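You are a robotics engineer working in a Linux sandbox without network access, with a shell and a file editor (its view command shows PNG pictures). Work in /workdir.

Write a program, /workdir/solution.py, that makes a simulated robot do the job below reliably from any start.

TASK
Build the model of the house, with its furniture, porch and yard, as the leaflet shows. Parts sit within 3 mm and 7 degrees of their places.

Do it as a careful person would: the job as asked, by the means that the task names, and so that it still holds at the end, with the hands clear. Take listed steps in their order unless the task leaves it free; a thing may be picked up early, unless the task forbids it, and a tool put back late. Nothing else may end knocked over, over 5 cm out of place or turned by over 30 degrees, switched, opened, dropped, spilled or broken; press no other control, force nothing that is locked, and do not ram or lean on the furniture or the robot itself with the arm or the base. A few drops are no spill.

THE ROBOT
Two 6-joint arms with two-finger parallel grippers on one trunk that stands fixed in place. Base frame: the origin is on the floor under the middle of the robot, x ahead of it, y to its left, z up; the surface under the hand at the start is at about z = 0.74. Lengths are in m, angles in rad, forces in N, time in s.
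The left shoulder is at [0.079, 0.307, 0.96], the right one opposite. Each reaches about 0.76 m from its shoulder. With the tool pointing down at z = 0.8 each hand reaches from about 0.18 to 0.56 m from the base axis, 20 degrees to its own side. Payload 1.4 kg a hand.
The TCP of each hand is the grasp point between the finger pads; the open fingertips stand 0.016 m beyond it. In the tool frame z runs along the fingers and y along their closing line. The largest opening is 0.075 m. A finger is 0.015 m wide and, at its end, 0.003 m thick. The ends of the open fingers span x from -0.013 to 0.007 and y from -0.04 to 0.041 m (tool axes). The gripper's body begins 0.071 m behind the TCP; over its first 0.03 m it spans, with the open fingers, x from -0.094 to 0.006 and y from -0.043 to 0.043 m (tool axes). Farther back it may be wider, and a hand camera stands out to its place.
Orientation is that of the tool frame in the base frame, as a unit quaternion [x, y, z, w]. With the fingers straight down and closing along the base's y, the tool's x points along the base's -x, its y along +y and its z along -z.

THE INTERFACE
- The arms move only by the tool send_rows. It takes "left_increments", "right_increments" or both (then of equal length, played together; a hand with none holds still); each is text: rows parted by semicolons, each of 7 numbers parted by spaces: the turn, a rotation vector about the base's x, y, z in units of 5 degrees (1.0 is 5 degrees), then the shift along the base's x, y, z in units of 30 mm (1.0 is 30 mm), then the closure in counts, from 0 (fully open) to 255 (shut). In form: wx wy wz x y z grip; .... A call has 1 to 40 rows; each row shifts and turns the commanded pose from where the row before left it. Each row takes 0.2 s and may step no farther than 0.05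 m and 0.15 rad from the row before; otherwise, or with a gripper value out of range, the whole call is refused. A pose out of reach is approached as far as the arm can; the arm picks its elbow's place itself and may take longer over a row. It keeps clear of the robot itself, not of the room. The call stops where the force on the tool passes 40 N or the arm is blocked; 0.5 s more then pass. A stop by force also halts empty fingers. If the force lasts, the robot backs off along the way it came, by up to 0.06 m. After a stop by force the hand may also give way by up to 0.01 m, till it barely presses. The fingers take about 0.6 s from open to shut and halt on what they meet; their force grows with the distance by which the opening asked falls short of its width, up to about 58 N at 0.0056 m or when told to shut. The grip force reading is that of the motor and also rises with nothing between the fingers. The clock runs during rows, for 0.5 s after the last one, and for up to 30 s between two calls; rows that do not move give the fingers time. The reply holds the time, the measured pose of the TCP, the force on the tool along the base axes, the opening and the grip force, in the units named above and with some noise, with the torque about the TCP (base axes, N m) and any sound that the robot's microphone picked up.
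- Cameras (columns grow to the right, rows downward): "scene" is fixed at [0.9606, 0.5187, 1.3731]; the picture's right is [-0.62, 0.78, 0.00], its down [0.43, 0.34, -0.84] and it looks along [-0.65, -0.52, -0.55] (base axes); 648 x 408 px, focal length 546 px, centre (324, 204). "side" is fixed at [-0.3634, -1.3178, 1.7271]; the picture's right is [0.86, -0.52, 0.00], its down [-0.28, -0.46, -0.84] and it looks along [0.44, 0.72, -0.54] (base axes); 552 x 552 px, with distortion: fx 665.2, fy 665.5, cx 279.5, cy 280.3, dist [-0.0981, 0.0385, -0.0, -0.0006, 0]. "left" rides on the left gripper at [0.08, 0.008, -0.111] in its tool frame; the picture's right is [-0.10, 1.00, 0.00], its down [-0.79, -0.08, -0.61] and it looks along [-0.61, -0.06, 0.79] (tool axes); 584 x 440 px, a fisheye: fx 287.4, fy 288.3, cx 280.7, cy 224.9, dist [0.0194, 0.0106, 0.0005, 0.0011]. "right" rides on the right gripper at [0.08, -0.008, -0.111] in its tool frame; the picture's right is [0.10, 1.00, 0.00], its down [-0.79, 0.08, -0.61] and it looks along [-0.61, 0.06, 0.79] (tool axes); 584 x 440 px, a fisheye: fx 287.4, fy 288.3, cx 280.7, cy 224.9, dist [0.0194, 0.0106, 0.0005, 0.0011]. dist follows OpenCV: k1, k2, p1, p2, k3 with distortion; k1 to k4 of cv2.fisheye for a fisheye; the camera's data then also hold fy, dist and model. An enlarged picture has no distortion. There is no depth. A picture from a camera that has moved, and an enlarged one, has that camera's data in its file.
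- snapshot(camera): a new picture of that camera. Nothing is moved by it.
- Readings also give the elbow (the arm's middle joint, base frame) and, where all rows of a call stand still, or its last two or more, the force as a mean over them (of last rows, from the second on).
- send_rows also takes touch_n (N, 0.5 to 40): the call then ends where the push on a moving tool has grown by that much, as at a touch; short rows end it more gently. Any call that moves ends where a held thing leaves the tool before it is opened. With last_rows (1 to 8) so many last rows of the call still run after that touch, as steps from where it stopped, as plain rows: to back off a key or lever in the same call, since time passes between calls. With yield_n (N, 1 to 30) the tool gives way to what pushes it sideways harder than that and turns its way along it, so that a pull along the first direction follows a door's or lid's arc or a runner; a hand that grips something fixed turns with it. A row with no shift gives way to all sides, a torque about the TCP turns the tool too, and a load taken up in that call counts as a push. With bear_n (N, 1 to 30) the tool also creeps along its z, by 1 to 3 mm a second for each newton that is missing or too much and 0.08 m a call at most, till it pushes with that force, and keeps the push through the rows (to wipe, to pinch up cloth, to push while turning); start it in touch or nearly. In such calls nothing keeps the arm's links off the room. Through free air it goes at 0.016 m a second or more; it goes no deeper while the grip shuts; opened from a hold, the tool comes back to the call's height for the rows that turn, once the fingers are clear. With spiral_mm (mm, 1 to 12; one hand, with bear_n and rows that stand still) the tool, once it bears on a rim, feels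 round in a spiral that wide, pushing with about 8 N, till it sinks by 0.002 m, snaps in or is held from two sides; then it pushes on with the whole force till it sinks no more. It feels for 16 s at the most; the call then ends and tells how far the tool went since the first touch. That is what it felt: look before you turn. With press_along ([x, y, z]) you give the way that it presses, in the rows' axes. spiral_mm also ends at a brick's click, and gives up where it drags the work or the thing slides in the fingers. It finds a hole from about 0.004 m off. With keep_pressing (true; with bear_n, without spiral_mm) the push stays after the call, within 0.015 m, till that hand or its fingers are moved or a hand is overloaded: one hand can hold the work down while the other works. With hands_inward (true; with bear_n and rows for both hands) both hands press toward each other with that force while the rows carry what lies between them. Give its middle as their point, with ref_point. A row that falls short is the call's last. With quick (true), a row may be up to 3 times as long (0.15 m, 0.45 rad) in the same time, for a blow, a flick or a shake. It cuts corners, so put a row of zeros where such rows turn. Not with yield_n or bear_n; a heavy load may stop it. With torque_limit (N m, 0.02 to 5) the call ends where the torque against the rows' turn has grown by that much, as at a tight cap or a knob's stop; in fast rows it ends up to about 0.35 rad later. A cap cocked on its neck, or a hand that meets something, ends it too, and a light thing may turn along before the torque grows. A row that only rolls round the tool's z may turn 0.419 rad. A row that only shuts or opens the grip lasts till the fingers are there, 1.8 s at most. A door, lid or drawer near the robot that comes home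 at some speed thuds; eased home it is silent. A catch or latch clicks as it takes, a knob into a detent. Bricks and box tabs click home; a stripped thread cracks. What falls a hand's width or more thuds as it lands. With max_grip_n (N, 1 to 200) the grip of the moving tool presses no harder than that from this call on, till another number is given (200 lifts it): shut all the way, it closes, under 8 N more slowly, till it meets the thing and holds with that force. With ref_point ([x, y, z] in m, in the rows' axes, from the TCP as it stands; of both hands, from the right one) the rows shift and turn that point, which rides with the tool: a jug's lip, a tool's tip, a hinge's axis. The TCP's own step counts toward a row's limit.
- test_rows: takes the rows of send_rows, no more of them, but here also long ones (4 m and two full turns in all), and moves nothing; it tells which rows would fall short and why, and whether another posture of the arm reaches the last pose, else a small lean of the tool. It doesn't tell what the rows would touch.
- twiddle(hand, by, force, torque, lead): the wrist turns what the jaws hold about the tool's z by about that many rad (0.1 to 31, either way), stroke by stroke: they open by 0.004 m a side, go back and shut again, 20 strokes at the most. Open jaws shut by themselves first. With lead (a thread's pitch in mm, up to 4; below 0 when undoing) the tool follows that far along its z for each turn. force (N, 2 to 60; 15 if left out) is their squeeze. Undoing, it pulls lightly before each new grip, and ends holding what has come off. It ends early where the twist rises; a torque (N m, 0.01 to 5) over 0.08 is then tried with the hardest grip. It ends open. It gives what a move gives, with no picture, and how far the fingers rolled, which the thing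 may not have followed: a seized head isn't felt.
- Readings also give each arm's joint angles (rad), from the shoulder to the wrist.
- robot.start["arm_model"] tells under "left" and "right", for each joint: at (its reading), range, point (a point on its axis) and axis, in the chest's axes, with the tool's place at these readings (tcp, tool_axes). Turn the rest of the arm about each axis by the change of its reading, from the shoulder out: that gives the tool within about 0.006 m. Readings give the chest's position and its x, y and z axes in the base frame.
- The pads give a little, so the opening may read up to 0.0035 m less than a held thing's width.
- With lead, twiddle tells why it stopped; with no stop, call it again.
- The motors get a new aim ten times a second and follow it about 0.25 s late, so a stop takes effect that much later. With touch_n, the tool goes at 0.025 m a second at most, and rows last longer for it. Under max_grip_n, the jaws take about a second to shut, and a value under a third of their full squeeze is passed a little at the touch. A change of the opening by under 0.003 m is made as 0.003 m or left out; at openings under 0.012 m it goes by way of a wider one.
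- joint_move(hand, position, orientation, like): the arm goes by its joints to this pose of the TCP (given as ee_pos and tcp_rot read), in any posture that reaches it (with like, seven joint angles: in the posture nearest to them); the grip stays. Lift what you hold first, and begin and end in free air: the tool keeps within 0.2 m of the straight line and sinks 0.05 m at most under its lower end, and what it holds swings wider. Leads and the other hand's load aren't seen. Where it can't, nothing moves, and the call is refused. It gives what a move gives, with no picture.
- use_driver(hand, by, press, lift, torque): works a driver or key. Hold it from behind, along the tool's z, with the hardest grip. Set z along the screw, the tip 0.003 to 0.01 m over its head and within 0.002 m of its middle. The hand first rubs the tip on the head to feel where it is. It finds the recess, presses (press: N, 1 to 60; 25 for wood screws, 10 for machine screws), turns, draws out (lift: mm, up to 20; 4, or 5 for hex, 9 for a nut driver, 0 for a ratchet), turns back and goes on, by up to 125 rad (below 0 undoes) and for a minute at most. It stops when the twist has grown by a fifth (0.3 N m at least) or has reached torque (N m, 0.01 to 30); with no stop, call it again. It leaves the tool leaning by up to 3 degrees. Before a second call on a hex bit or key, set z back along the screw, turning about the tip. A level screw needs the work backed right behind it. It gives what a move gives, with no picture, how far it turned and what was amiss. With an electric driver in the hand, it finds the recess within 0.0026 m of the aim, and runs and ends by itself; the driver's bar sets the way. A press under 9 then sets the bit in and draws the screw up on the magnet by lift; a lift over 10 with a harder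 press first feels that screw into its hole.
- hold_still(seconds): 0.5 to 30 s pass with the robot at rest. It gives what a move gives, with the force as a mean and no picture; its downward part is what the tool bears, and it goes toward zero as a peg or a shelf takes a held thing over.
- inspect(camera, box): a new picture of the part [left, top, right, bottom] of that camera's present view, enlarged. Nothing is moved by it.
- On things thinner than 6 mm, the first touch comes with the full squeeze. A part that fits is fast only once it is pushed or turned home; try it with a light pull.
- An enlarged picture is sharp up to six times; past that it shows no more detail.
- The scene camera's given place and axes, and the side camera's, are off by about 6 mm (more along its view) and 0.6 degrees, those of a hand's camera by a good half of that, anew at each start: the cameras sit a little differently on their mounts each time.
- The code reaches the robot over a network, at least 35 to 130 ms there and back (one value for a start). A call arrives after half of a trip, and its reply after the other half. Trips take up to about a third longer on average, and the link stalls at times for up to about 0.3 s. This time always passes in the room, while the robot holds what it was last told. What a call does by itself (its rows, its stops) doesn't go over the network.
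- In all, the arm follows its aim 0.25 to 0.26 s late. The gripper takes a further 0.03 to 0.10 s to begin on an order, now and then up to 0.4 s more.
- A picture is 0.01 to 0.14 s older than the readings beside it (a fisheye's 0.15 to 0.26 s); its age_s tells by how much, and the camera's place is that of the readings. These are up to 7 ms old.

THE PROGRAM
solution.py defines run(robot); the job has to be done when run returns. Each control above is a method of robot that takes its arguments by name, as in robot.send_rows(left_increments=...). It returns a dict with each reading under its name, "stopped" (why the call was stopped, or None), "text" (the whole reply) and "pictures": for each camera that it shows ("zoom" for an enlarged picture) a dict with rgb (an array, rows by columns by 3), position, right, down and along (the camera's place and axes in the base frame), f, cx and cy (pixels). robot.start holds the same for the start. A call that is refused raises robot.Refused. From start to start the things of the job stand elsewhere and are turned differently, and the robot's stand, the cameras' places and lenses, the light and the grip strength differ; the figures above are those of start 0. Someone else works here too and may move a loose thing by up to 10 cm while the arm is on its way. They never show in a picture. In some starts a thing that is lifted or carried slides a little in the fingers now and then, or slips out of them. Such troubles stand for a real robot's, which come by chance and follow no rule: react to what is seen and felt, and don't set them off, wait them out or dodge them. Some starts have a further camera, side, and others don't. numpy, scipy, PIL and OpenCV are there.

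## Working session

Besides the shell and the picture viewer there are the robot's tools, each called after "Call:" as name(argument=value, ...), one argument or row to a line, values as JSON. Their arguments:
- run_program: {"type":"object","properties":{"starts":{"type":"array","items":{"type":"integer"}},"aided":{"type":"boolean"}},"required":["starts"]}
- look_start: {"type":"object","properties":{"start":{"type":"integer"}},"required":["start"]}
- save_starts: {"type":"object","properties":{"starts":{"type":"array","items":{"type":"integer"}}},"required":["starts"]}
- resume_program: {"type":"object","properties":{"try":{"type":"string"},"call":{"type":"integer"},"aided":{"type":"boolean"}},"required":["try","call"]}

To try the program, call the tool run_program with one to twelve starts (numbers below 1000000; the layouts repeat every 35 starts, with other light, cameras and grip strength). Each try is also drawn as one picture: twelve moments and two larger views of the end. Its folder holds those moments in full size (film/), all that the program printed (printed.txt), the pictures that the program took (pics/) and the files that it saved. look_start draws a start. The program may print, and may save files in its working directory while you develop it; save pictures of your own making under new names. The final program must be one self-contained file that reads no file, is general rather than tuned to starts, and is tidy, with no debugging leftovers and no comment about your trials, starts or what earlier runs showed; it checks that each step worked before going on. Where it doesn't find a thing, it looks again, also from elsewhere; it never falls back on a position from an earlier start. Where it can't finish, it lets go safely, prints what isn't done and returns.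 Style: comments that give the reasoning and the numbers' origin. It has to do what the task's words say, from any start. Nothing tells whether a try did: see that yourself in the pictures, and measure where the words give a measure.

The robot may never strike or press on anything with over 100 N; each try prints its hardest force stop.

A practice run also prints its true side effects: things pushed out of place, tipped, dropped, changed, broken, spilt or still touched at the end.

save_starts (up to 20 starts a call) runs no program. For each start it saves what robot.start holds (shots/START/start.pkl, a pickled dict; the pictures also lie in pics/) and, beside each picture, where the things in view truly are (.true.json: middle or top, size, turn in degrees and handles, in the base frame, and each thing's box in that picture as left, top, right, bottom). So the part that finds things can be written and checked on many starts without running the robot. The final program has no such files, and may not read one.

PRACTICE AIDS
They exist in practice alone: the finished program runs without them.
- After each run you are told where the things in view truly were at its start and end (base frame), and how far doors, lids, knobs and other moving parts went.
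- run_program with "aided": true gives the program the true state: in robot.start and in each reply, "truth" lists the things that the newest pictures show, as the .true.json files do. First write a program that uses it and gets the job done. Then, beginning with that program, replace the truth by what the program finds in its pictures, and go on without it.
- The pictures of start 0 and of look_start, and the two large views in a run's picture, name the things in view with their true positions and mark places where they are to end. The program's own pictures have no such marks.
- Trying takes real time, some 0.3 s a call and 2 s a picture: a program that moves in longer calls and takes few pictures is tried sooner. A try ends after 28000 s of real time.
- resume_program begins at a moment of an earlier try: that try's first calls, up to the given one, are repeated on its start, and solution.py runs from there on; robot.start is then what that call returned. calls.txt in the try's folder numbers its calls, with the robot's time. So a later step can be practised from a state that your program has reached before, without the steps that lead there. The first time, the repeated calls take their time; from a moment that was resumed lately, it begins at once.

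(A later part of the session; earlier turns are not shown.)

Call:
run_program(
  starts=[79,81,12,48,103,105,106,85,14,16],
)

```text
start 79: the program ran to its end; ended at 2168 s after 956 calls; force stops 0; side effects: none; picture: runs/033_start79/film.png
truly, at the start (base frame, m): model lawn base middle [0.395, -0.1, 0.76], turned -90.0 degrees; brick doorway wall middle [0.295, 0.15, 0.788], turned -90.0 degrees; long brick wall middle [0.385, 0.15, 0.788], turned -90.0 degrees; short brick wall middle [0.49, 0.085, 0.788], turned 0.0 degrees; short brick wall middle [0.49, 0.175, 0.788], turned 0.0 degrees; long blue wall middle [0.25, 0.15, 0.788], turned -90.0 degrees; long blue wall middle [0.34, 0.15, 0.788], turned -90.0 degrees; short blue wall middle [0.49, 0.13, 0.788], turned 0.0 degrees; short blue wall middle [0.49, 0.22, 0.788], turned 0.0 degrees; tiny dining table middle [0.285, 0.342, 0.764], turned -171.0 degrees; tiny sofa middle [0.417, 0.294, 0.764], turned 104.0 degrees; tiny bed middle [0.465, 0.383, 0.755], turned 100.0 degrees; porch column middle [0.52, -0.49, 0.785], turned -90.0 degrees; porch column middle [0.31, -0.49, 0.785], turned -90.0 degrees; porch roof middle [0.349, 0.367, 0.758], turned -100.0 degrees; model tree middle [0.373, -0.38, 0.782], turned -163.0 degrees
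truly, at the end (base frame, m): model lawn base middle [0.395, -0.1, 0.76], turned -90.0 degrees; brick doorway wall middle [0.371, -0.1, 0.798], turned -90.0 degrees; long brick wall middle [0.475, -0.1, 0.798], turned -90.0 degrees; short brick wall middle [0.423, -0.172, 0.798], turned 0.0 degrees; short brick wall middle [0.423, -0.028, 0.798], turned 0.0 degrees; long blue wall middle [0.476, -0.101, 0.871], turned -90.0 degrees; long blue wall middle [0.371, -0.101, 0.871], turned -90.0 degrees; short blue wall middle [0.423, -0.173, 0.871], turned 0.0 degrees; short blue wall middle [0.424, -0.029, 0.871], turned 0.0 degrees; tiny dining table middle [0.423, -0.132, 0.778], turned 90.0 degrees; tiny sofa middle [0.435, -0.072, 0.778], turned -91.0 degrees; tiny bed middle [0.424, -0.143, 0.851], turned -90.0 degrees; porch column middle [0.343, -0.119, 0.795], turned 0.0 degrees; porch column middle [0.343, -0.081, 0.795], turned 0.0 degrees; porch roof middle [0.343, -0.1, 0.833], turned 90.0 degrees; model tree middle [0.329, 0.0, 0.796], turned 40.0 degrees
seated 20 worst [2.  3.1] confirms 11
time 1788 calls 956 mem 413

start 81: the program ran to its end; ended at 1862 s after 791 calls; force stops 0; side effects: none; picture: runs/033_start81/film.png
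truly, at the start (base frame, m): model lawn base middle [0.374, -0.099, 0.76], turned -91.0 degrees; brick doorway wall middle [0.278, 0.152, 0.788], turned -91.0 degrees; long brick wall middle [0.368, 0.151, 0.788], turned -91.0 degrees; short brick wall middle [0.472, 0.084, 0.788], turned -1.0 degrees; short brick wall middle [0.473, 0.174, 0.788], turned -1.0 degrees; long blue wall middle [0.233, 0.153, 0.788], turned -91.0 degrees; long blue wall middle [0.323, 0.151, 0.788], turned -91.0 degrees; short blue wall middle [0.473, 0.129, 0.788], turned -1.0 degrees; short blue wall middle [0.474, 0.219, 0.788], turned -1.0 degrees; tiny dining table middle [0.275, 0.35, 0.764], turned -92.0 degrees; tiny sofa middle [0.319, 0.293, 0.764], turned 32.0 degrees; tiny bed middle [0.468, 0.299, 0.764], turned 95.0 degrees; porch column middle [0.494, -0.491, 0.785], turned -91.0 degrees; porch column middle [0.284, -0.488, 0.785], turned -91.0 degrees; porch roof middle [0.397, 0.36, 0.76], turned 52.0 degrees; model tree middle [0.334, -0.458, 0.782], turned -108.0 degrees
truly, at the end (base frame, m): model lawn base middle [0.377, -0.101, 0.76], turned -91.0 degrees; brick doorway wall middle [0.365, -0.115, 0.788], turned -109.0 degrees; long brick wall middle [0.457, -0.102, 0.798], turned -92.0 degrees; short brick wall middle [0.407, -0.212, 0.774], turned 9.0 degrees; short brick wall middle [0.236, 0.027, 0.784], turned 62.0 degrees; long blue wall middle [0.233, 0.153, 0.788], turned -91.0 degrees; long blue wall middle [0.323, 0.151, 0.788], turned -91.0 degrees; short blue wall middle [0.473, 0.129, 0.788], turned -1.0 degrees; short blue wall middle [0.474, 0.219, 0.788], turned -1.0 degrees; tiny dining table middle [0.404, -0.133, 0.778], turned 89.0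 degrees; tiny sofa middle [0.417, -0.074, 0.778], turned -91.0 degrees; tiny bed middle [0.468, 0.299, 0.764], turned 95.0 degrees; porch column middle [0.321, -0.118, 0.795], turned 89.0 degrees; porch column middle [0.322, -0.08, 0.795], turned 89.0 degrees; porch roof middle [0.316, -0.099, 0.833], turned 89.0 degrees; model tree middle [0.317, -0.001, 0.796], turned 44.0 degrees
TROUBLE c553 step 12 things are not as they were round the place of the tree
TROUBLE c640 step 5 the fingers missed the short brick wall
TROUBLE c655 step 5 no grasp brings the short brick wall to its place
TROUBLE c655 step 5 no grasp brings the short brick wall to its place
TROUBLE c655 step 5 no grasp brings the short brick wall to its place
TROUBLE c698 step 5 no grasp brings the short brick wall to its place
TROUBLE c698 step 5 no grasp brings the short brick wall to its place
TROUBLE c698 step 5 no grasp brings the short brick wall to its place
TROUBLE c720 step 5 no grasp brings the short brick wall to its place
TROUBLE c720 step 5 no grasp brings the short brick wall to its place
TROUBLE c720 step 5 no grasp brings the short brick wall to its place
TROUBLE c750 step 5 no grasp brings the short brick wall to its place
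TROUBLE c750 step 5 no grasp brings the short brick wall to its place
TROUBLE c750 step 5 no grasp brings the short brick wall to its place
TROUBLE c775 step 5 no grasp brings the short brick wall to its place
TROUBLE c775 step 5 no grasp brings the short brick wall to its place
TROUBLE c775 step 5 no grasp brings the short brick wall to its place
seated 8 worst [4.2 8.3] confirms 16
time 1628 calls 791 mem 413

start 12: the program ran to its end; ended at 2465 s after 1057 calls; force stops 0; side effects: none; picture: runs/033_start12/film.png
truly, at the start (base frame, m): model lawn base middle [0.345, -0.05, 0.76], turned -90.0 degrees; brick doorway wall middle [0.245, 0.2, 0.788], turned -90.0 degrees; long brick wall middle [0.335, 0.2, 0.788], turned -90.0 degrees; short brick wall middle [0.44, 0.135, 0.788], turned 0.0 degrees; short brick wall middle [0.44, 0.225, 0.788], turned 0.0 degrees; long blue wall middle [0.2, 0.2, 0.788], turned -90.0 degrees; long blue wall middle [0.29, 0.2, 0.788], turned -90.0 degrees; short blue wall middle [0.44, 0.18, 0.788], turned 0.0 degrees; short blue wall middle [0.44, 0.27, 0.788], turned 0.0 degrees; tiny dining table middle [0.215, 0.335, 0.764], turned -90.0 degrees; tiny sofa middle [0.499, 0.415, 0.755], turned 8.0 degrees; tiny bed middle [0.363, 0.324, 0.764], turned 160.0 degrees; porch column middle [0.47, -0.44, 0.785], turned -90.0 degrees; porch column middle [0.26, -0.44, 0.785], turned -90.0 degrees; porch roof middle [0.513, 0.344, 0.761], turned 164.0 degrees; model tree middle [0.315, -0.44, 0.786], turned -90.0 degrees
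truly, at the end (base frame, m): model lawn base middle [0.345, -0.05, 0.76], turned -90.0 degrees; brick doorway wall middle [0.321, -0.05, 0.798], turned -90.0 degrees; long brick wall middle [0.425, -0.05, 0.798], turned -90.0 degrees; short brick wall middle [0.373, -0.122, 0.798], turned 0.0 degrees; short brick wall middle [0.373, 0.022, 0.798], turned 0.0 degrees; long blue wall middle [0.425, -0.049, 0.871], turned -90.0 degrees; long blue wall middle [0.321, -0.049, 0.871], turned -90.0 degrees; short blue wall middle [0.373, -0.121, 0.871], turned 0.0 degrees; short blue wall middle [0.373, 0.022, 0.871], turned 0.0 degrees; tiny dining table middle [0.373, -0.082, 0.778], turned -90.0 degrees; tiny sofa middle [0.385, -0.022, 0.778], turned -90.0 degrees; tiny bed middle [0.373, -0.091, 0.851], turned -90.0 degrees; porch column middle [0.293, -0.069, 0.795], turned 90.0 degrees; porch column middle [0.293, -0.031, 0.795], turned 0.0 degrees; porch roof middle [0.292, -0.05, 0.833], turned 90.0 degrees; model tree middle [0.279, 0.05, 0.796], turned 67.0 degrees
 RESEAT c594 long_bric 3.6 7.9
 RESEAT c911 upper_flo 1.6 0.2
seated 20 worst [1.5 3.6] confirms 12
time 2073 calls 1057 mem 440

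start 48: the program ran to its end; ended at 2315 s after 1024 calls; force stops 0; side effects: none; picture: runs/033_start48/film.png
truly, at the start (base frame, m): model lawn base middle [0.395, -0.1, 0.76], turned -90.0 degrees; brick doorway wall middle [0.295, 0.15, 0.788], turned -90.0 degrees; long brick wall middle [0.385, 0.15, 0.788], turned -90.0 degrees; short brick wall middle [0.49, 0.085, 0.788], turned 0.0 degrees; short brick wall middle [0.49, 0.175, 0.788], turned 0.0 degrees; long blue wall middle [0.25, 0.15, 0.788], turned -90.0 degrees; long blue wall middle [0.34, 0.15, 0.788], turned -90.0 degrees; short blue wall middle [0.49, 0.13, 0.788], turned 0.0 degrees; short blue wall middle [0.49, 0.22, 0.788], turned 0.0 degrees; tiny dining table middle [0.265, 0.285, 0.764], turned -90.0 degrees; tiny sofa middle [0.397, 0.364, 0.755], turned 176.0 degrees; tiny bed middle [0.53, 0.284, 0.764], turned 42.0 degrees; porch column middle [0.52, -0.49, 0.785], turned -90.0 degrees; porch column middle [0.31, -0.49, 0.785], turned -90.0 degrees; porch roof middle [0.547, 0.348, 0.761], turned -163.0 degrees; model tree middle [0.365, -0.49, 0.786], turned -90.0 degrees
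truly, at the end (base frame, m): model lawn base middle [0.395, -0.1, 0.76], turned -90.0 degrees; brick doorway wall middle [0.371, -0.1, 0.798], turned -90.0 degrees; long brick wall middle [0.475, -0.1, 0.798], turned -90.0 degrees; short brick wall middle [0.423, -0.172, 0.798], turned 0.0 degrees; short brick wall middle [0.423, -0.028, 0.798], turned 0.0 degrees; long blue wall middle [0.475, -0.101, 0.871], turned -90.0 degrees; long blue wall middle [0.371, -0.1, 0.871], turned -90.0 degrees; short blue wall middle [0.423, -0.172, 0.871], turned 0.0 degrees; short blue wall middle [0.424, -0.028, 0.871], turned 0.0 degrees; tiny dining table middle [0.423, -0.132, 0.778], turned -90.0 degrees; tiny sofa middle [0.435, -0.072, 0.778], turned -90.0 degrees; tiny bed middle [0.424, -0.143, 0.851], turned -90.0 degrees; porch column middle [0.343, -0.119, 0.795], turned -90.0 degrees; porch column middle [0.343, -0.081, 0.795], turned 90.0 degrees; porch roof middle [0.343, -0.101, 0.833], turned -89.0 degrees; model tree middle [0.329, 0.0, 0.796], turned -133.0 degrees
seated 20 worst [1.5 3.2] confirms 12
time 1914 calls 1024 mem 440

start 103: the program ran to its end; ended at 2285 s after 949 calls; force stops 0; side effects: none; picture: runs/033_start103/film.png
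truly, at the start (base frame, m): model lawn base middle [0.365, -0.078, 0.76], turned 167.0 degrees; brick doorway wall middle [0.245, 0.2, 0.788], turned -90.0 degrees; long brick wall middle [0.335, 0.2, 0.788], turned -90.0 degrees; short brick wall middle [0.44, 0.135, 0.788], turned 0.0 degrees; short brick wall middle [0.44, 0.225, 0.788], turned 0.0 degrees; long blue wall middle [0.2, 0.2, 0.788], turned -90.0 degrees; long blue wall middle [0.29, 0.2, 0.788], turned -90.0 degrees; short blue wall middle [0.44, 0.18, 0.788], turned 0.0 degrees; short blue wall middle [0.44, 0.27, 0.788], turned 0.0 degrees; tiny dining table middle [0.215, 0.335, 0.764], turned -90.0 degrees; tiny sofa middle [0.377, 0.42, 0.755], turned -162.0 degrees; tiny bed middle [0.458, 0.437, 0.755], turned -73.0 degrees; porch column middle [0.47, -0.44, 0.785], turned -90.0 degrees; porch column middle [0.26, -0.44, 0.785], turned -90.0 degrees; porch roof middle [0.296, 0.327, 0.761], turned -116.0 degrees; model tree middle [0.315, -0.44, 0.786], turned -90.0 degrees
truly, at the end (base frame, m): model lawn base middle [0.365, -0.078, 0.76], turned 167.0 degrees; brick doorway wall middle [0.37, -0.054, 0.798], turned -13.0 degrees; long brick wall middle [0.347, -0.156, 0.798], turned -13.0 degrees; short brick wall middle [0.288, -0.089, 0.798], turned -103.0 degrees; short brick wall middle [0.429, -0.122, 0.798], turned -103.0 degrees; long blue wall middle [0.346, -0.156, 0.871], turned 167.0 degrees; long blue wall middle [0.37, -0.055, 0.871], turned -13.0 degrees; short blue wall middle [0.288, -0.089, 0.871], turned -103.0 degrees; short blue wall middle [0.428, -0.122, 0.871], turned 77.0 degrees; tiny dining table middle [0.327, -0.098, 0.778], turned 167.0 degrees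; tiny sofa middle [0.383, -0.124, 0.778], turned 167.0 degrees; tiny bed middle [0.317, -0.096, 0.851], turned 167.0 degrees; porch column middle [0.395, -0.032, 0.795], turned -14.0 degrees; porch column middle [0.358, -0.023, 0.795], turned -13.0 degrees; porch roof middle [0.377, -0.028, 0.833], turned 166.0 degrees; model tree middle [0.246, -0.114, 0.796], turned 10.0 degrees
TROUBLE c757 step 18 the short blue wall sits askew in the fingers
TROUBLE c779 step 18 the left arm has no free way
TROUBLE c779 step 18 the left arm has no free way
seated 20 worst [1.4 3.4] confirms 9
time 1882 calls 949 mem 438

start 105: the program ran to its end; ended at 2418 s after 1026 calls; force stops 0; side effects: none; picture: runs/033_start105/film.png
truly, at the start (base frame, m): model lawn base middle [0.345, -0.031, 0.76], turned -94.0 degrees; brick doorway wall middle [0.245, 0.2, 0.788], turned -90.0 degrees; long brick wall middle [0.335, 0.2, 0.788], turned -90.0 degrees; short brick wall middle [0.44, 0.135, 0.788], turned 0.0 degrees; short brick wall middle [0.44, 0.225, 0.788], turned 0.0 degrees; long blue wall middle [0.2, 0.2, 0.788], turned -90.0 degrees; long blue wall middle [0.29, 0.2, 0.788], turned -90.0 degrees; short blue wall middle [0.44, 0.18, 0.788], turned 0.0 degrees; short blue wall middle [0.44, 0.27, 0.788], turned 0.0 degrees; tiny dining table middle [0.215, 0.335, 0.764], turned -90.0 degrees; tiny sofa middle [0.314, 0.432, 0.755], turned 177.0 degrees; tiny bed middle [0.295, 0.365, 0.764], turned 99.0 degrees; porch column middle [0.47, -0.44, 0.785], turned -90.0 degrees; porch column middle [0.26, -0.44, 0.785], turned -90.0 degrees; porch roof middle [0.432, 0.313, 0.761], turned -170.0 degrees; model tree middle [0.315, -0.44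, 0.786], turned -90.0 degrees
truly, at the end (base frame, m): model lawn base middle [0.345, -0.031, 0.76], turned -94.0 degrees; brick doorway wall middle [0.321, -0.03, 0.798], turned -94.0 degrees; long brick wall middle [0.425, -0.036, 0.798], turned -94.0 degrees; short brick wall middle [0.368, -0.105, 0.798], turned -4.0 degrees; short brick wall middle [0.378, 0.039, 0.798], turned -4.0 degrees; long blue wall middle [0.424, -0.036, 0.871], turned -94.0 degrees; long blue wall middle [0.32, -0.03, 0.871], turned -94.0 degrees; short blue wall middle [0.368, -0.105, 0.871], turned -3.0 degrees; short blue wall middle [0.377, 0.039, 0.871], turned -4.0 degrees; tiny dining table middle [0.371, -0.065, 0.778], turned -94.0 degrees; tiny sofa middle [0.387, -0.006, 0.778], turned -94.0 degrees; tiny bed middle [0.37, -0.075, 0.851], turned -94.0 degrees; porch column middle [0.292, -0.047, 0.795], turned 86.0 degrees; porch column middle [0.295, -0.009, 0.795], turned 86.0 degrees; porch roof middle [0.293, -0.028, 0.833], turned 86.0 degrees; model tree middle [0.286, 0.073, 0.796], turned 66.0 degrees
 RESEAT c916 upper_flo 1.5 0.6
 RESEAT c925 upper_flo 1.7 0.4
 RESEAT c978 roof 2.5 0.6
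seated 20 worst [1.6 2.5] confirms 16
time 1919 calls 1026 mem 441

start 106: the program ran to its end; ended at 2292 s after 1022 calls; force stops 0; side effects: none; picture: runs/033_start106/film.png
truly, at the start (base frame, m): model lawn base middle [0.345, -0.05, 0.76], turned -90.0 degrees; brick doorway wall middle [0.245, 0.2, 0.788], turned -90.0 degrees; long brick wall middle [0.335, 0.2, 0.788], turned -90.0 degrees; short brick wall middle [0.44, 0.135, 0.788], turned 0.0 degrees; short brick wall middle [0.44, 0.225, 0.788], turned 0.0 degrees; long blue wall middle [0.2, 0.2, 0.788], turned -90.0 degrees; long blue wall middle [0.29, 0.2, 0.788], turned -90.0 degrees; short blue wall middle [0.44, 0.18, 0.788], turned 0.0 degrees; short blue wall middle [0.44, 0.27, 0.788], turned 0.0 degrees; tiny dining table middle [0.239, 0.363, 0.764], turned -140.0 degrees; tiny sofa middle [0.326, 0.317, 0.764], turned -44.0 degrees; tiny bed middle [0.409, 0.365, 0.764], turned 16.0 degrees; porch column middle [0.47, -0.44, 0.785], turned -90.0 degrees; porch column middle [0.26, -0.44, 0.785], turned -90.0 degrees; porch roof middle [0.511, 0.358, 0.761], turned -127.0 degrees; model tree middle [0.369, -0.461, 0.782], turned -140.0 degrees
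truly, at the end (base frame, m): model lawn base middle [0.345, -0.05, 0.76], turned -90.0 degrees; brick doorway wall middle [0.321, -0.05, 0.798], turned -90.0 degrees; long brick wall middle [0.425, -0.051, 0.798], turned -90.0 degrees; short brick wall middle [0.373, -0.122, 0.798], turned 0.0 degrees; short brick wall middle [0.373, 0.022, 0.798], turned 0.0 degrees; long blue wall middle [0.426, -0.051, 0.871], turned -90.0 degrees; long blue wall middle [0.321, -0.051, 0.871], turned -90.0 degrees; short blue wall middle [0.373, -0.123, 0.871], turned 0.0 degrees; short blue wall middle [0.373, 0.021, 0.871], turned -1.0 degrees; tiny dining table middle [0.373, -0.082, 0.778], turned -90.0 degrees; tiny sofa middle [0.385, -0.023, 0.778], turned -90.0 degrees; tiny bed middle [0.374, -0.092, 0.851], turned -91.0 degrees; porch column middle [0.293, -0.069, 0.795], turned 0.0 degrees; porch column middle [0.293, -0.031, 0.795], turned 90.0 degrees; porch roof middle [0.293, -0.051, 0.833], turned -90.0 degrees; model tree middle [0.407, -0.158, 0.796], turned -143.0 degrees
TROUBLE c189 step 3 the left arm stopped: a pose was out of reach
 RESEAT c793 upper_flo 1.4 0.3
seated 20 worst [1.8 3.1] confirms 14
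time 1932 calls 1022 mem 413

start 85: the program ran to its end; ended at 2734 s after 1250 calls; force stops 0; side effects: none; picture: runs/033_start85/film.png
truly, at the start (base frame, m): model lawn base middle [0.445, -0.1, 0.76], turned -90.0 degrees; brick doorway wall middle [0.345, 0.15, 0.788], turned -90.0 degrees; long brick wall middle [0.435, 0.15, 0.788], turned -90.0 degrees; short brick wall middle [0.54, 0.085, 0.788], turned 0.0 degrees; short brick wall middle [0.54, 0.175, 0.788], turned 0.0 degrees; long blue wall middle [0.3, 0.15, 0.788], turned -90.0 degrees; long blue wall middle [0.39, 0.15, 0.788], turned -90.0 degrees; short blue wall middle [0.54, 0.13, 0.788], turned 0.0 degrees; short blue wall middle [0.54, 0.22, 0.788], turned 0.0 degrees; tiny dining table middle [0.341, 0.332, 0.764], turned -72.0 degrees; tiny sofa middle [0.476, 0.304, 0.764], turned 166.0 degrees; tiny bed middle [0.643, 0.33, 0.755], turned -157.0 degrees; porch column middle [0.57, -0.49, 0.785], turned -90.0 degrees; porch column middle [0.36, -0.49, 0.785], turned -90.0 degrees; porch roof middle [0.557, 0.385, 0.752], turned 171.0 degrees; model tree middle [0.419, -0.459, 0.782], turned 77.0 degrees
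truly, at the end (base frame, m): model lawn base middle [0.445, -0.1, 0.76], turned -90.0 degrees; brick doorway wall middle [0.421, -0.1, 0.798], turned -90.0 degrees; long brick wall middle [0.525, -0.1, 0.798], turned -90.0 degrees; short brick wall middle [0.473, -0.172, 0.798], turned 0.0 degrees; short brick wall middle [0.473, -0.028, 0.798], turned 0.0 degrees; long blue wall middle [0.422, -0.1, 0.871], turned -90.0 degrees; long blue wall middle [0.526, -0.1, 0.871], turned -90.0 degrees; short blue wall middle [0.475, -0.172, 0.871], turned 0.0 degrees; short blue wall middle [0.474, -0.028, 0.871], turned 0.0 degrees; tiny dining table middle [0.473, -0.132, 0.778], turned -90.0 degrees; tiny sofa middle [0.485, -0.072, 0.778], turned -90.0 degrees; tiny bed middle [0.475, -0.143, 0.851], turned -90.0 degrees; porch column middle [0.393, -0.119, 0.795], turned -90.0 degrees; porch column middle [0.393, -0.081, 0.795], turned 90.0 degrees; porch roof middle [0.392, -0.101, 0.833], turned 90.0 degrees; model tree middle [0.379, 0.0, 0.796], turned 111.0 degrees
TROUBLE c753 step 15 the long blue wall does not show before the left hand
TROUBLE c935 step 17 things are not as they were round the short blue wall
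TROUBLE c983 step 17 the left arm has no free way
 RESEAT c1108 upper_flo 1.5 0.4
seated 20 worst [1.9 2.6] confirms 16
time 2214 calls 1250 mem 413

start 14: the program ran to its end; ended at 2184 s after 965 calls; force stops 0; side effects: none; picture: runs/033_start14/film.png
truly, at the start (base frame, m): model lawn base middle [0.345, -0.05, 0.76], turned -90.0 degrees; brick doorway wall middle [0.245, 0.2, 0.788], turned -90.0 degrees; long brick wall middle [0.335, 0.2, 0.788], turned -90.0 degrees; short brick wall middle [0.44, 0.135, 0.788], turned 0.0 degrees; short brick wall middle [0.44, 0.225, 0.788], turned 0.0 degrees; long blue wall middle [0.2, 0.2, 0.788], turned -90.0 degrees; long blue wall middle [0.29, 0.2, 0.788], turned -90.0 degrees; short blue wall middle [0.44, 0.18, 0.788], turned 0.0 degrees; short blue wall middle [0.44, 0.27, 0.788], turned 0.0 degrees; tiny dining table middle [0.215, 0.335, 0.764], turned -90.0 degrees; tiny sofa middle [0.496, 0.368, 0.764], turned 169.0 degrees; tiny bed middle [0.385, 0.43, 0.755], turned -91.0 degrees; porch column middle [0.47, -0.44, 0.785], turned -90.0 degrees; porch column middle [0.26, -0.44, 0.785], turned -90.0 degrees; porch roof middle [0.542, 0.308, 0.757], turned -158.0 degrees; model tree middle [0.322, -0.412, 0.782], turned -86.0 degrees
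truly, at the end (base frame, m): model lawn base middle [0.345, -0.05, 0.76], turned -90.0 degrees; brick doorway wall middle [0.321, -0.05, 0.798], turned -90.0 degrees; long brick wall middle [0.425, -0.05, 0.798], turned -90.0 degrees; short brick wall middle [0.373, -0.122, 0.798], turned 0.0 degrees; short brick wall middle [0.373, 0.022, 0.798], turned 0.0 degrees; long blue wall middle [0.426, -0.05, 0.871], turned -90.0 degrees; long blue wall middle [0.322, -0.05, 0.871], turned -90.0 degrees; short blue wall middle [0.374, -0.122, 0.871], turned 0.0 degrees; short blue wall middle [0.374, 0.022, 0.871], turned 0.0 degrees; tiny dining table middle [0.373, -0.082, 0.778], turned -90.0 degrees; tiny sofa middle [0.385, -0.022, 0.778], turned -90.0 degrees; tiny bed middle [0.374, -0.092, 0.851], turned -90.0 degrees; porch column middle [0.293, -0.069, 0.795], turned 90.0 degrees; porch column middle [0.293, -0.031, 0.795], turned 90.0 degrees; porch roof middle [0.293, -0.051, 0.833], turned -90.0 degrees; model tree middle [0.279, 0.05, 0.796], turned 108.0 degrees
seated 20 worst [2.1 2.6] confirms 8
time 1838 calls 965 mem 512

start 16: the program ran to its end; ended at 2246 s after 987 calls; force stops 0; side effects: none; picture: runs/033_start16/film.png
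truly, at the start (base frame, m): model lawn base middle [0.384, -0.101, 0.76], turned -92.0 degrees; brick doorway wall middle [0.291, 0.151, 0.788], turned -92.0 degrees; long brick wall middle [0.381, 0.149, 0.788], turned -92.0 degrees; short brick wall middle [0.484, 0.081, 0.788], turned -2.0 degrees; short brick wall middle [0.486, 0.171, 0.788], turned -2.0 degrees; long blue wall middle [0.246, 0.153, 0.788], turned -92.0 degrees; long blue wall middle [0.336, 0.15, 0.788], turned -92.0 degrees; short blue wall middle [0.485, 0.126, 0.788], turned -2.0 degrees; short blue wall middle [0.487, 0.216, 0.788], turned -2.0 degrees; tiny dining table middle [0.264, 0.287, 0.764], turned -92.0 degrees; tiny sofa middle [0.562, 0.362, 0.755], turned -35.0 degrees; tiny bed middle [0.376, 0.313, 0.764], turned 137.0 degrees; porch column middle [0.498, -0.495, 0.785], turned -92.0 degrees; porch column middle [0.288, -0.489, 0.785], turned -92.0 degrees; porch roof middle [0.486, 0.34, 0.761], turned -174.0 degrees; model tree middle [0.343, -0.49, 0.786], turned -92.0 degrees
truly, at the end (base frame, m): model lawn base middle [0.384, -0.101, 0.76], turned -92.0 degrees; brick doorway wall middle [0.36, -0.101, 0.798], turned -91.0 degrees; long brick wall middle [0.464, -0.104, 0.798], turned -92.0 degrees; short brick wall middle [0.41, -0.174, 0.798], turned -2.0 degrees; short brick wall middle [0.414, -0.03, 0.798], turned -2.0 degrees; long blue wall middle [0.465, -0.104, 0.871], turned -92.0 degrees; long blue wall middle [0.36, -0.101, 0.871], turned -92.0 degrees; short blue wall middle [0.41, -0.174, 0.871], turned -2.0 degrees; short blue wall middle [0.415, -0.03, 0.871], turned -2.0 degrees; tiny sofa middle [0.424, -0.074, 0.778], turned -92.0 degrees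; tiny bed middle [0.411, -0.144, 0.851], turned -92.0 degrees; porch column middle [0.331, -0.119, 0.795], turned 88.0 degrees; porch column middle [0.332, -0.081, 0.795], turned -2.0 degrees; porch roof middle [0.332, -0.1, 0.833], turned -92.0 degrees; model tree middle [0.321, 0.001, 0.796], turned -67.0 degrees; model tree middle [0.442, -0.211, 0.796], turned -179.0 degrees
 RESEAT c743 long_blue 4.2 7.2
seated 20 worst [1.9 3.3] confirms 11
time 1890 calls 987 mem 438
```

```bash
cd /workdir/dev; ./lg 033_start81 510 556 | cut -c1-200 | grep -v -E "fixed" | head -50
```

```text
   glide c510 81 [-0.3 0.1 0.1 -2 -1.2 1.4] lead [4 10 0 -1 0 3] F [0 0 1]
   fix c511 3 [-0.2 0.3 0.2 -2 -0.1 -0.4] lead [2 8 -6 -3 -1 4] F [0 -1 0]
  m96 c514 p[188, 189, 190] ok 1.2s lawn_base 0.67/689 tree 0.71/154 | cam[0.1 -0.1 -0.1 0.2 0.1 0.2] cam[0 0 0 0 -0.3 0.2] cam[0.2 0.1 0 3 -4.2 -2.2] tree[0.3 0 0.1 0 -0.2 -0.1]
     rel [0.1 -0.2 0.1 0.1 -1.3 12.1]
   fix c515 1 [-0.2 -0.1 0.2 -0.9 0.6 -0.1] lead [-1 7 -5 -3 -4 -1] F [3 2 -2]
   fix c516 1 [-0.2 -0.1 0.1 -0.2 0.4 -0.2] lead [-2 3 -2 -4 -7 -1] F [-1 0 -1]
   glide c517 9 [0.5 -0.2 0.1 1.5 2.2 5.4] lead [-1 13 15 -15 -4 2] F [0 1 4]
   glide c518 5 [0.1 0.1 -0.1 1.3 -0.4 -1.7] lead [3 -8 -4 9 2 8] F [2 2 -1]
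  m97 c521 p[191, 192, 193] ok 2.2s lawn_base 0.66/670 tree 0.69/168 | cam[0 0 0 -0.2 0.5 -0.9] cam[0 0 0 0 -0.4 0 ] cam[0.3 0 0 1.1 -4.1 -3.9] tree[0.3 -0.1 -0.2 -0.1 -0.3 -0.1]
     rel [0 0.3 0.1 -0.2 1.1 9.6]
   fix c522 3 [0.2 -0.2 -0.2 1.5 -0.6 0.4] lead [4 -5 -5 11 -1 5] F [-1 0 0]
   fix c523 2 [0.1 0 -0.1 1.6 -0.2 0.9] lead [6 5 -1 8 1 7] F [0 -1 0]
   fix c524 2 [-0.3 0.3 -0.1 -1 -2.3 -1 ] lead [7 5 -2 2 1 7] F [0 -3 0]
   fix c525 3 [0.1 0 -0.1 0.5 0.6 0.2] lead [7 3 -2 1 2 5] F [0 -1 0]
   glide c526 10 [0.2 -0.1 -0.1 -0.9 -0.2 3.2] lead [6 14 -1 -1 3 0] F [0 -1 2]
   glide c527 3 [-0.5 0.4 0.2 -0.4 -0.4 -2.8] lead [5 1 2 -9 1 2] F [-1 -1 0]
  m98 c530 p[194, 195, 196] ok 2.5s lawn_base 0.67/615 tree 0.68/130 | cam[0 -0.1 0 0 0 0.7] cam[0.1 0 0 0 -0.1 0 ] cam[0.3 0.1 -0.1 2.3 -4 -2.4] tree[0.1 0.5 0.2 0.2 -0.2 0.4]
     rel [-0.6 -0.9 0 1.1 -0.5 0.1]
   fix c531 1 [-0.4 0.2 0 -0.7 -0.7 -0.3] lead [4 -13 12 -16 -4 2] F [2 2 1]
   fix c532 1 [0.1 -0.1 0 -0.9 -1 -0.2] lead [3 -6 -1 -6 -5 2] F [1 1 0]
   fix c533 1 [-0.3 0.2 0 -0.9 -0.9 0.1] lead [3 3 -3 -6 -5 2] F [-2 -3 -1]
   fix c534 1 [-0.2 0.1 0 -0.5 -0.3 0 ] lead [3 0 2 -19 -6 2] F [-2 -2 1]
   glide c536 20 [0.7 -0.5 0 0.5 3.1 -0.7] lead [3 -6 1 1 -6 -3] F [0 2 0]
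  m99 c538 p[197, 198] ok 0.7s lawn_base 0.62/348 tree 0.72/152 | cam[0 -0.2 0 0.3 0.7 0 ] cam[0.1 0 0 0.2 -0.3 0.1] tree[-0.2 -0.2 0.9 0.2 0.1 0.2]
     rel [-0.2 -0.2 0.9 0.7 -0.5 0.2]
  result [-0.2 -0.2 0.9 0.7 -0.5 0.2] misfit 0.7 0.3
STEP c538 t968 mem 413
 TAKE c538 right tree (436.2 -472.7 761.1 yaw 88.0 lean 0.1) width 25.5 lean 0 [0 0 28]
   travel right 3 4.9s [0.1 -0.2 -0.1 2.1 -0.3 -0.9]
  m100 c542 p[199] ok 0.7s tree 0.69/52 | cam[0.2 0.2 -0.1 -0.7 0 -0.3] tree[0.1 0.4 -0.1 -1.8 1.2 0.9]
   glide c543 36 [0 -0.2 0 1.5 -1.6 1.2] lead [-1 2 9 -1 0 -3] F [0 0 0]
   fix c544 4 [0.1 0.1 -0.3 0.4 -0.7 0.3] lead [1 -4 17 -7 1 -2] F [1 -1 0]
   shut 24.9 30.2 [0 0.1 0 -1 0.4 -2.2]
   glide c546 20 [-0.1 0 -0.1 -0.2 -0.3 -0.5] lead [-1 -13 -1 11 0 -4] F [0 -1 -1]
STEP c546 t979 mem 413
 PUT c546 right tree seat (438.4 -190.2 771.2 yaw -92.1 lean 0.1) lean 0
   travel right 3 5.2s [-0.1 0 -0.3 -1 -0.3 -1.7]
   travel left 1 3.1s [0.1 0 0 0.5 -1.4 -0.9]
   locate 0.37 -> 0.48 [0 0 0 0 0 0]
   locate 0.31 -> 0.46 [0 0 0 0 0 0]
   locate 0.18 -> 0.55 [0 0 0.1 -2.3 1 2.1]
  m101 c553 p[200, 201] ok 4.8s lawn_base 0.52/252 short_bri 0.26/259 tree 0.72/134 | cam[-0.1 0 0.2 -0.3 0.9 -1.6] cam[0.1 0.2 0 -1.2 0.1 0.3] tree[0.2 -0.7 -0.4 -0.9 -0.3 -1.1] DOUBT short_bri:0.26
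     rel [0 -1.1 0.9 -0.8 -1.9 91.5]
TROUBLE c553 step 12 things are not as they were round the place of the tree
STEP c553 t997 mem 413
 confirm short_bri (406.8 -153.5 771.3 yaw -2.6 lean 0.2)
   travel left 1 6.8s [0.5 -0.1 0.2 -1.2 -0.3 0.6]
   locate 0.43 -> 0.50 [0 0 0 0 0 0]
  m102 c555 p[203] ok 3.8s lawn_base 0.58/201 doorway_w 0.27/292 porch_roo 0.36/99 | cam[0 0.2 0.1 -0.1 0.9 -0.7] DOUBT doorway_w:0.27
   travel left 2 6.1s [-0.6 0.4 0 0.4 0.5 -0.9]
```

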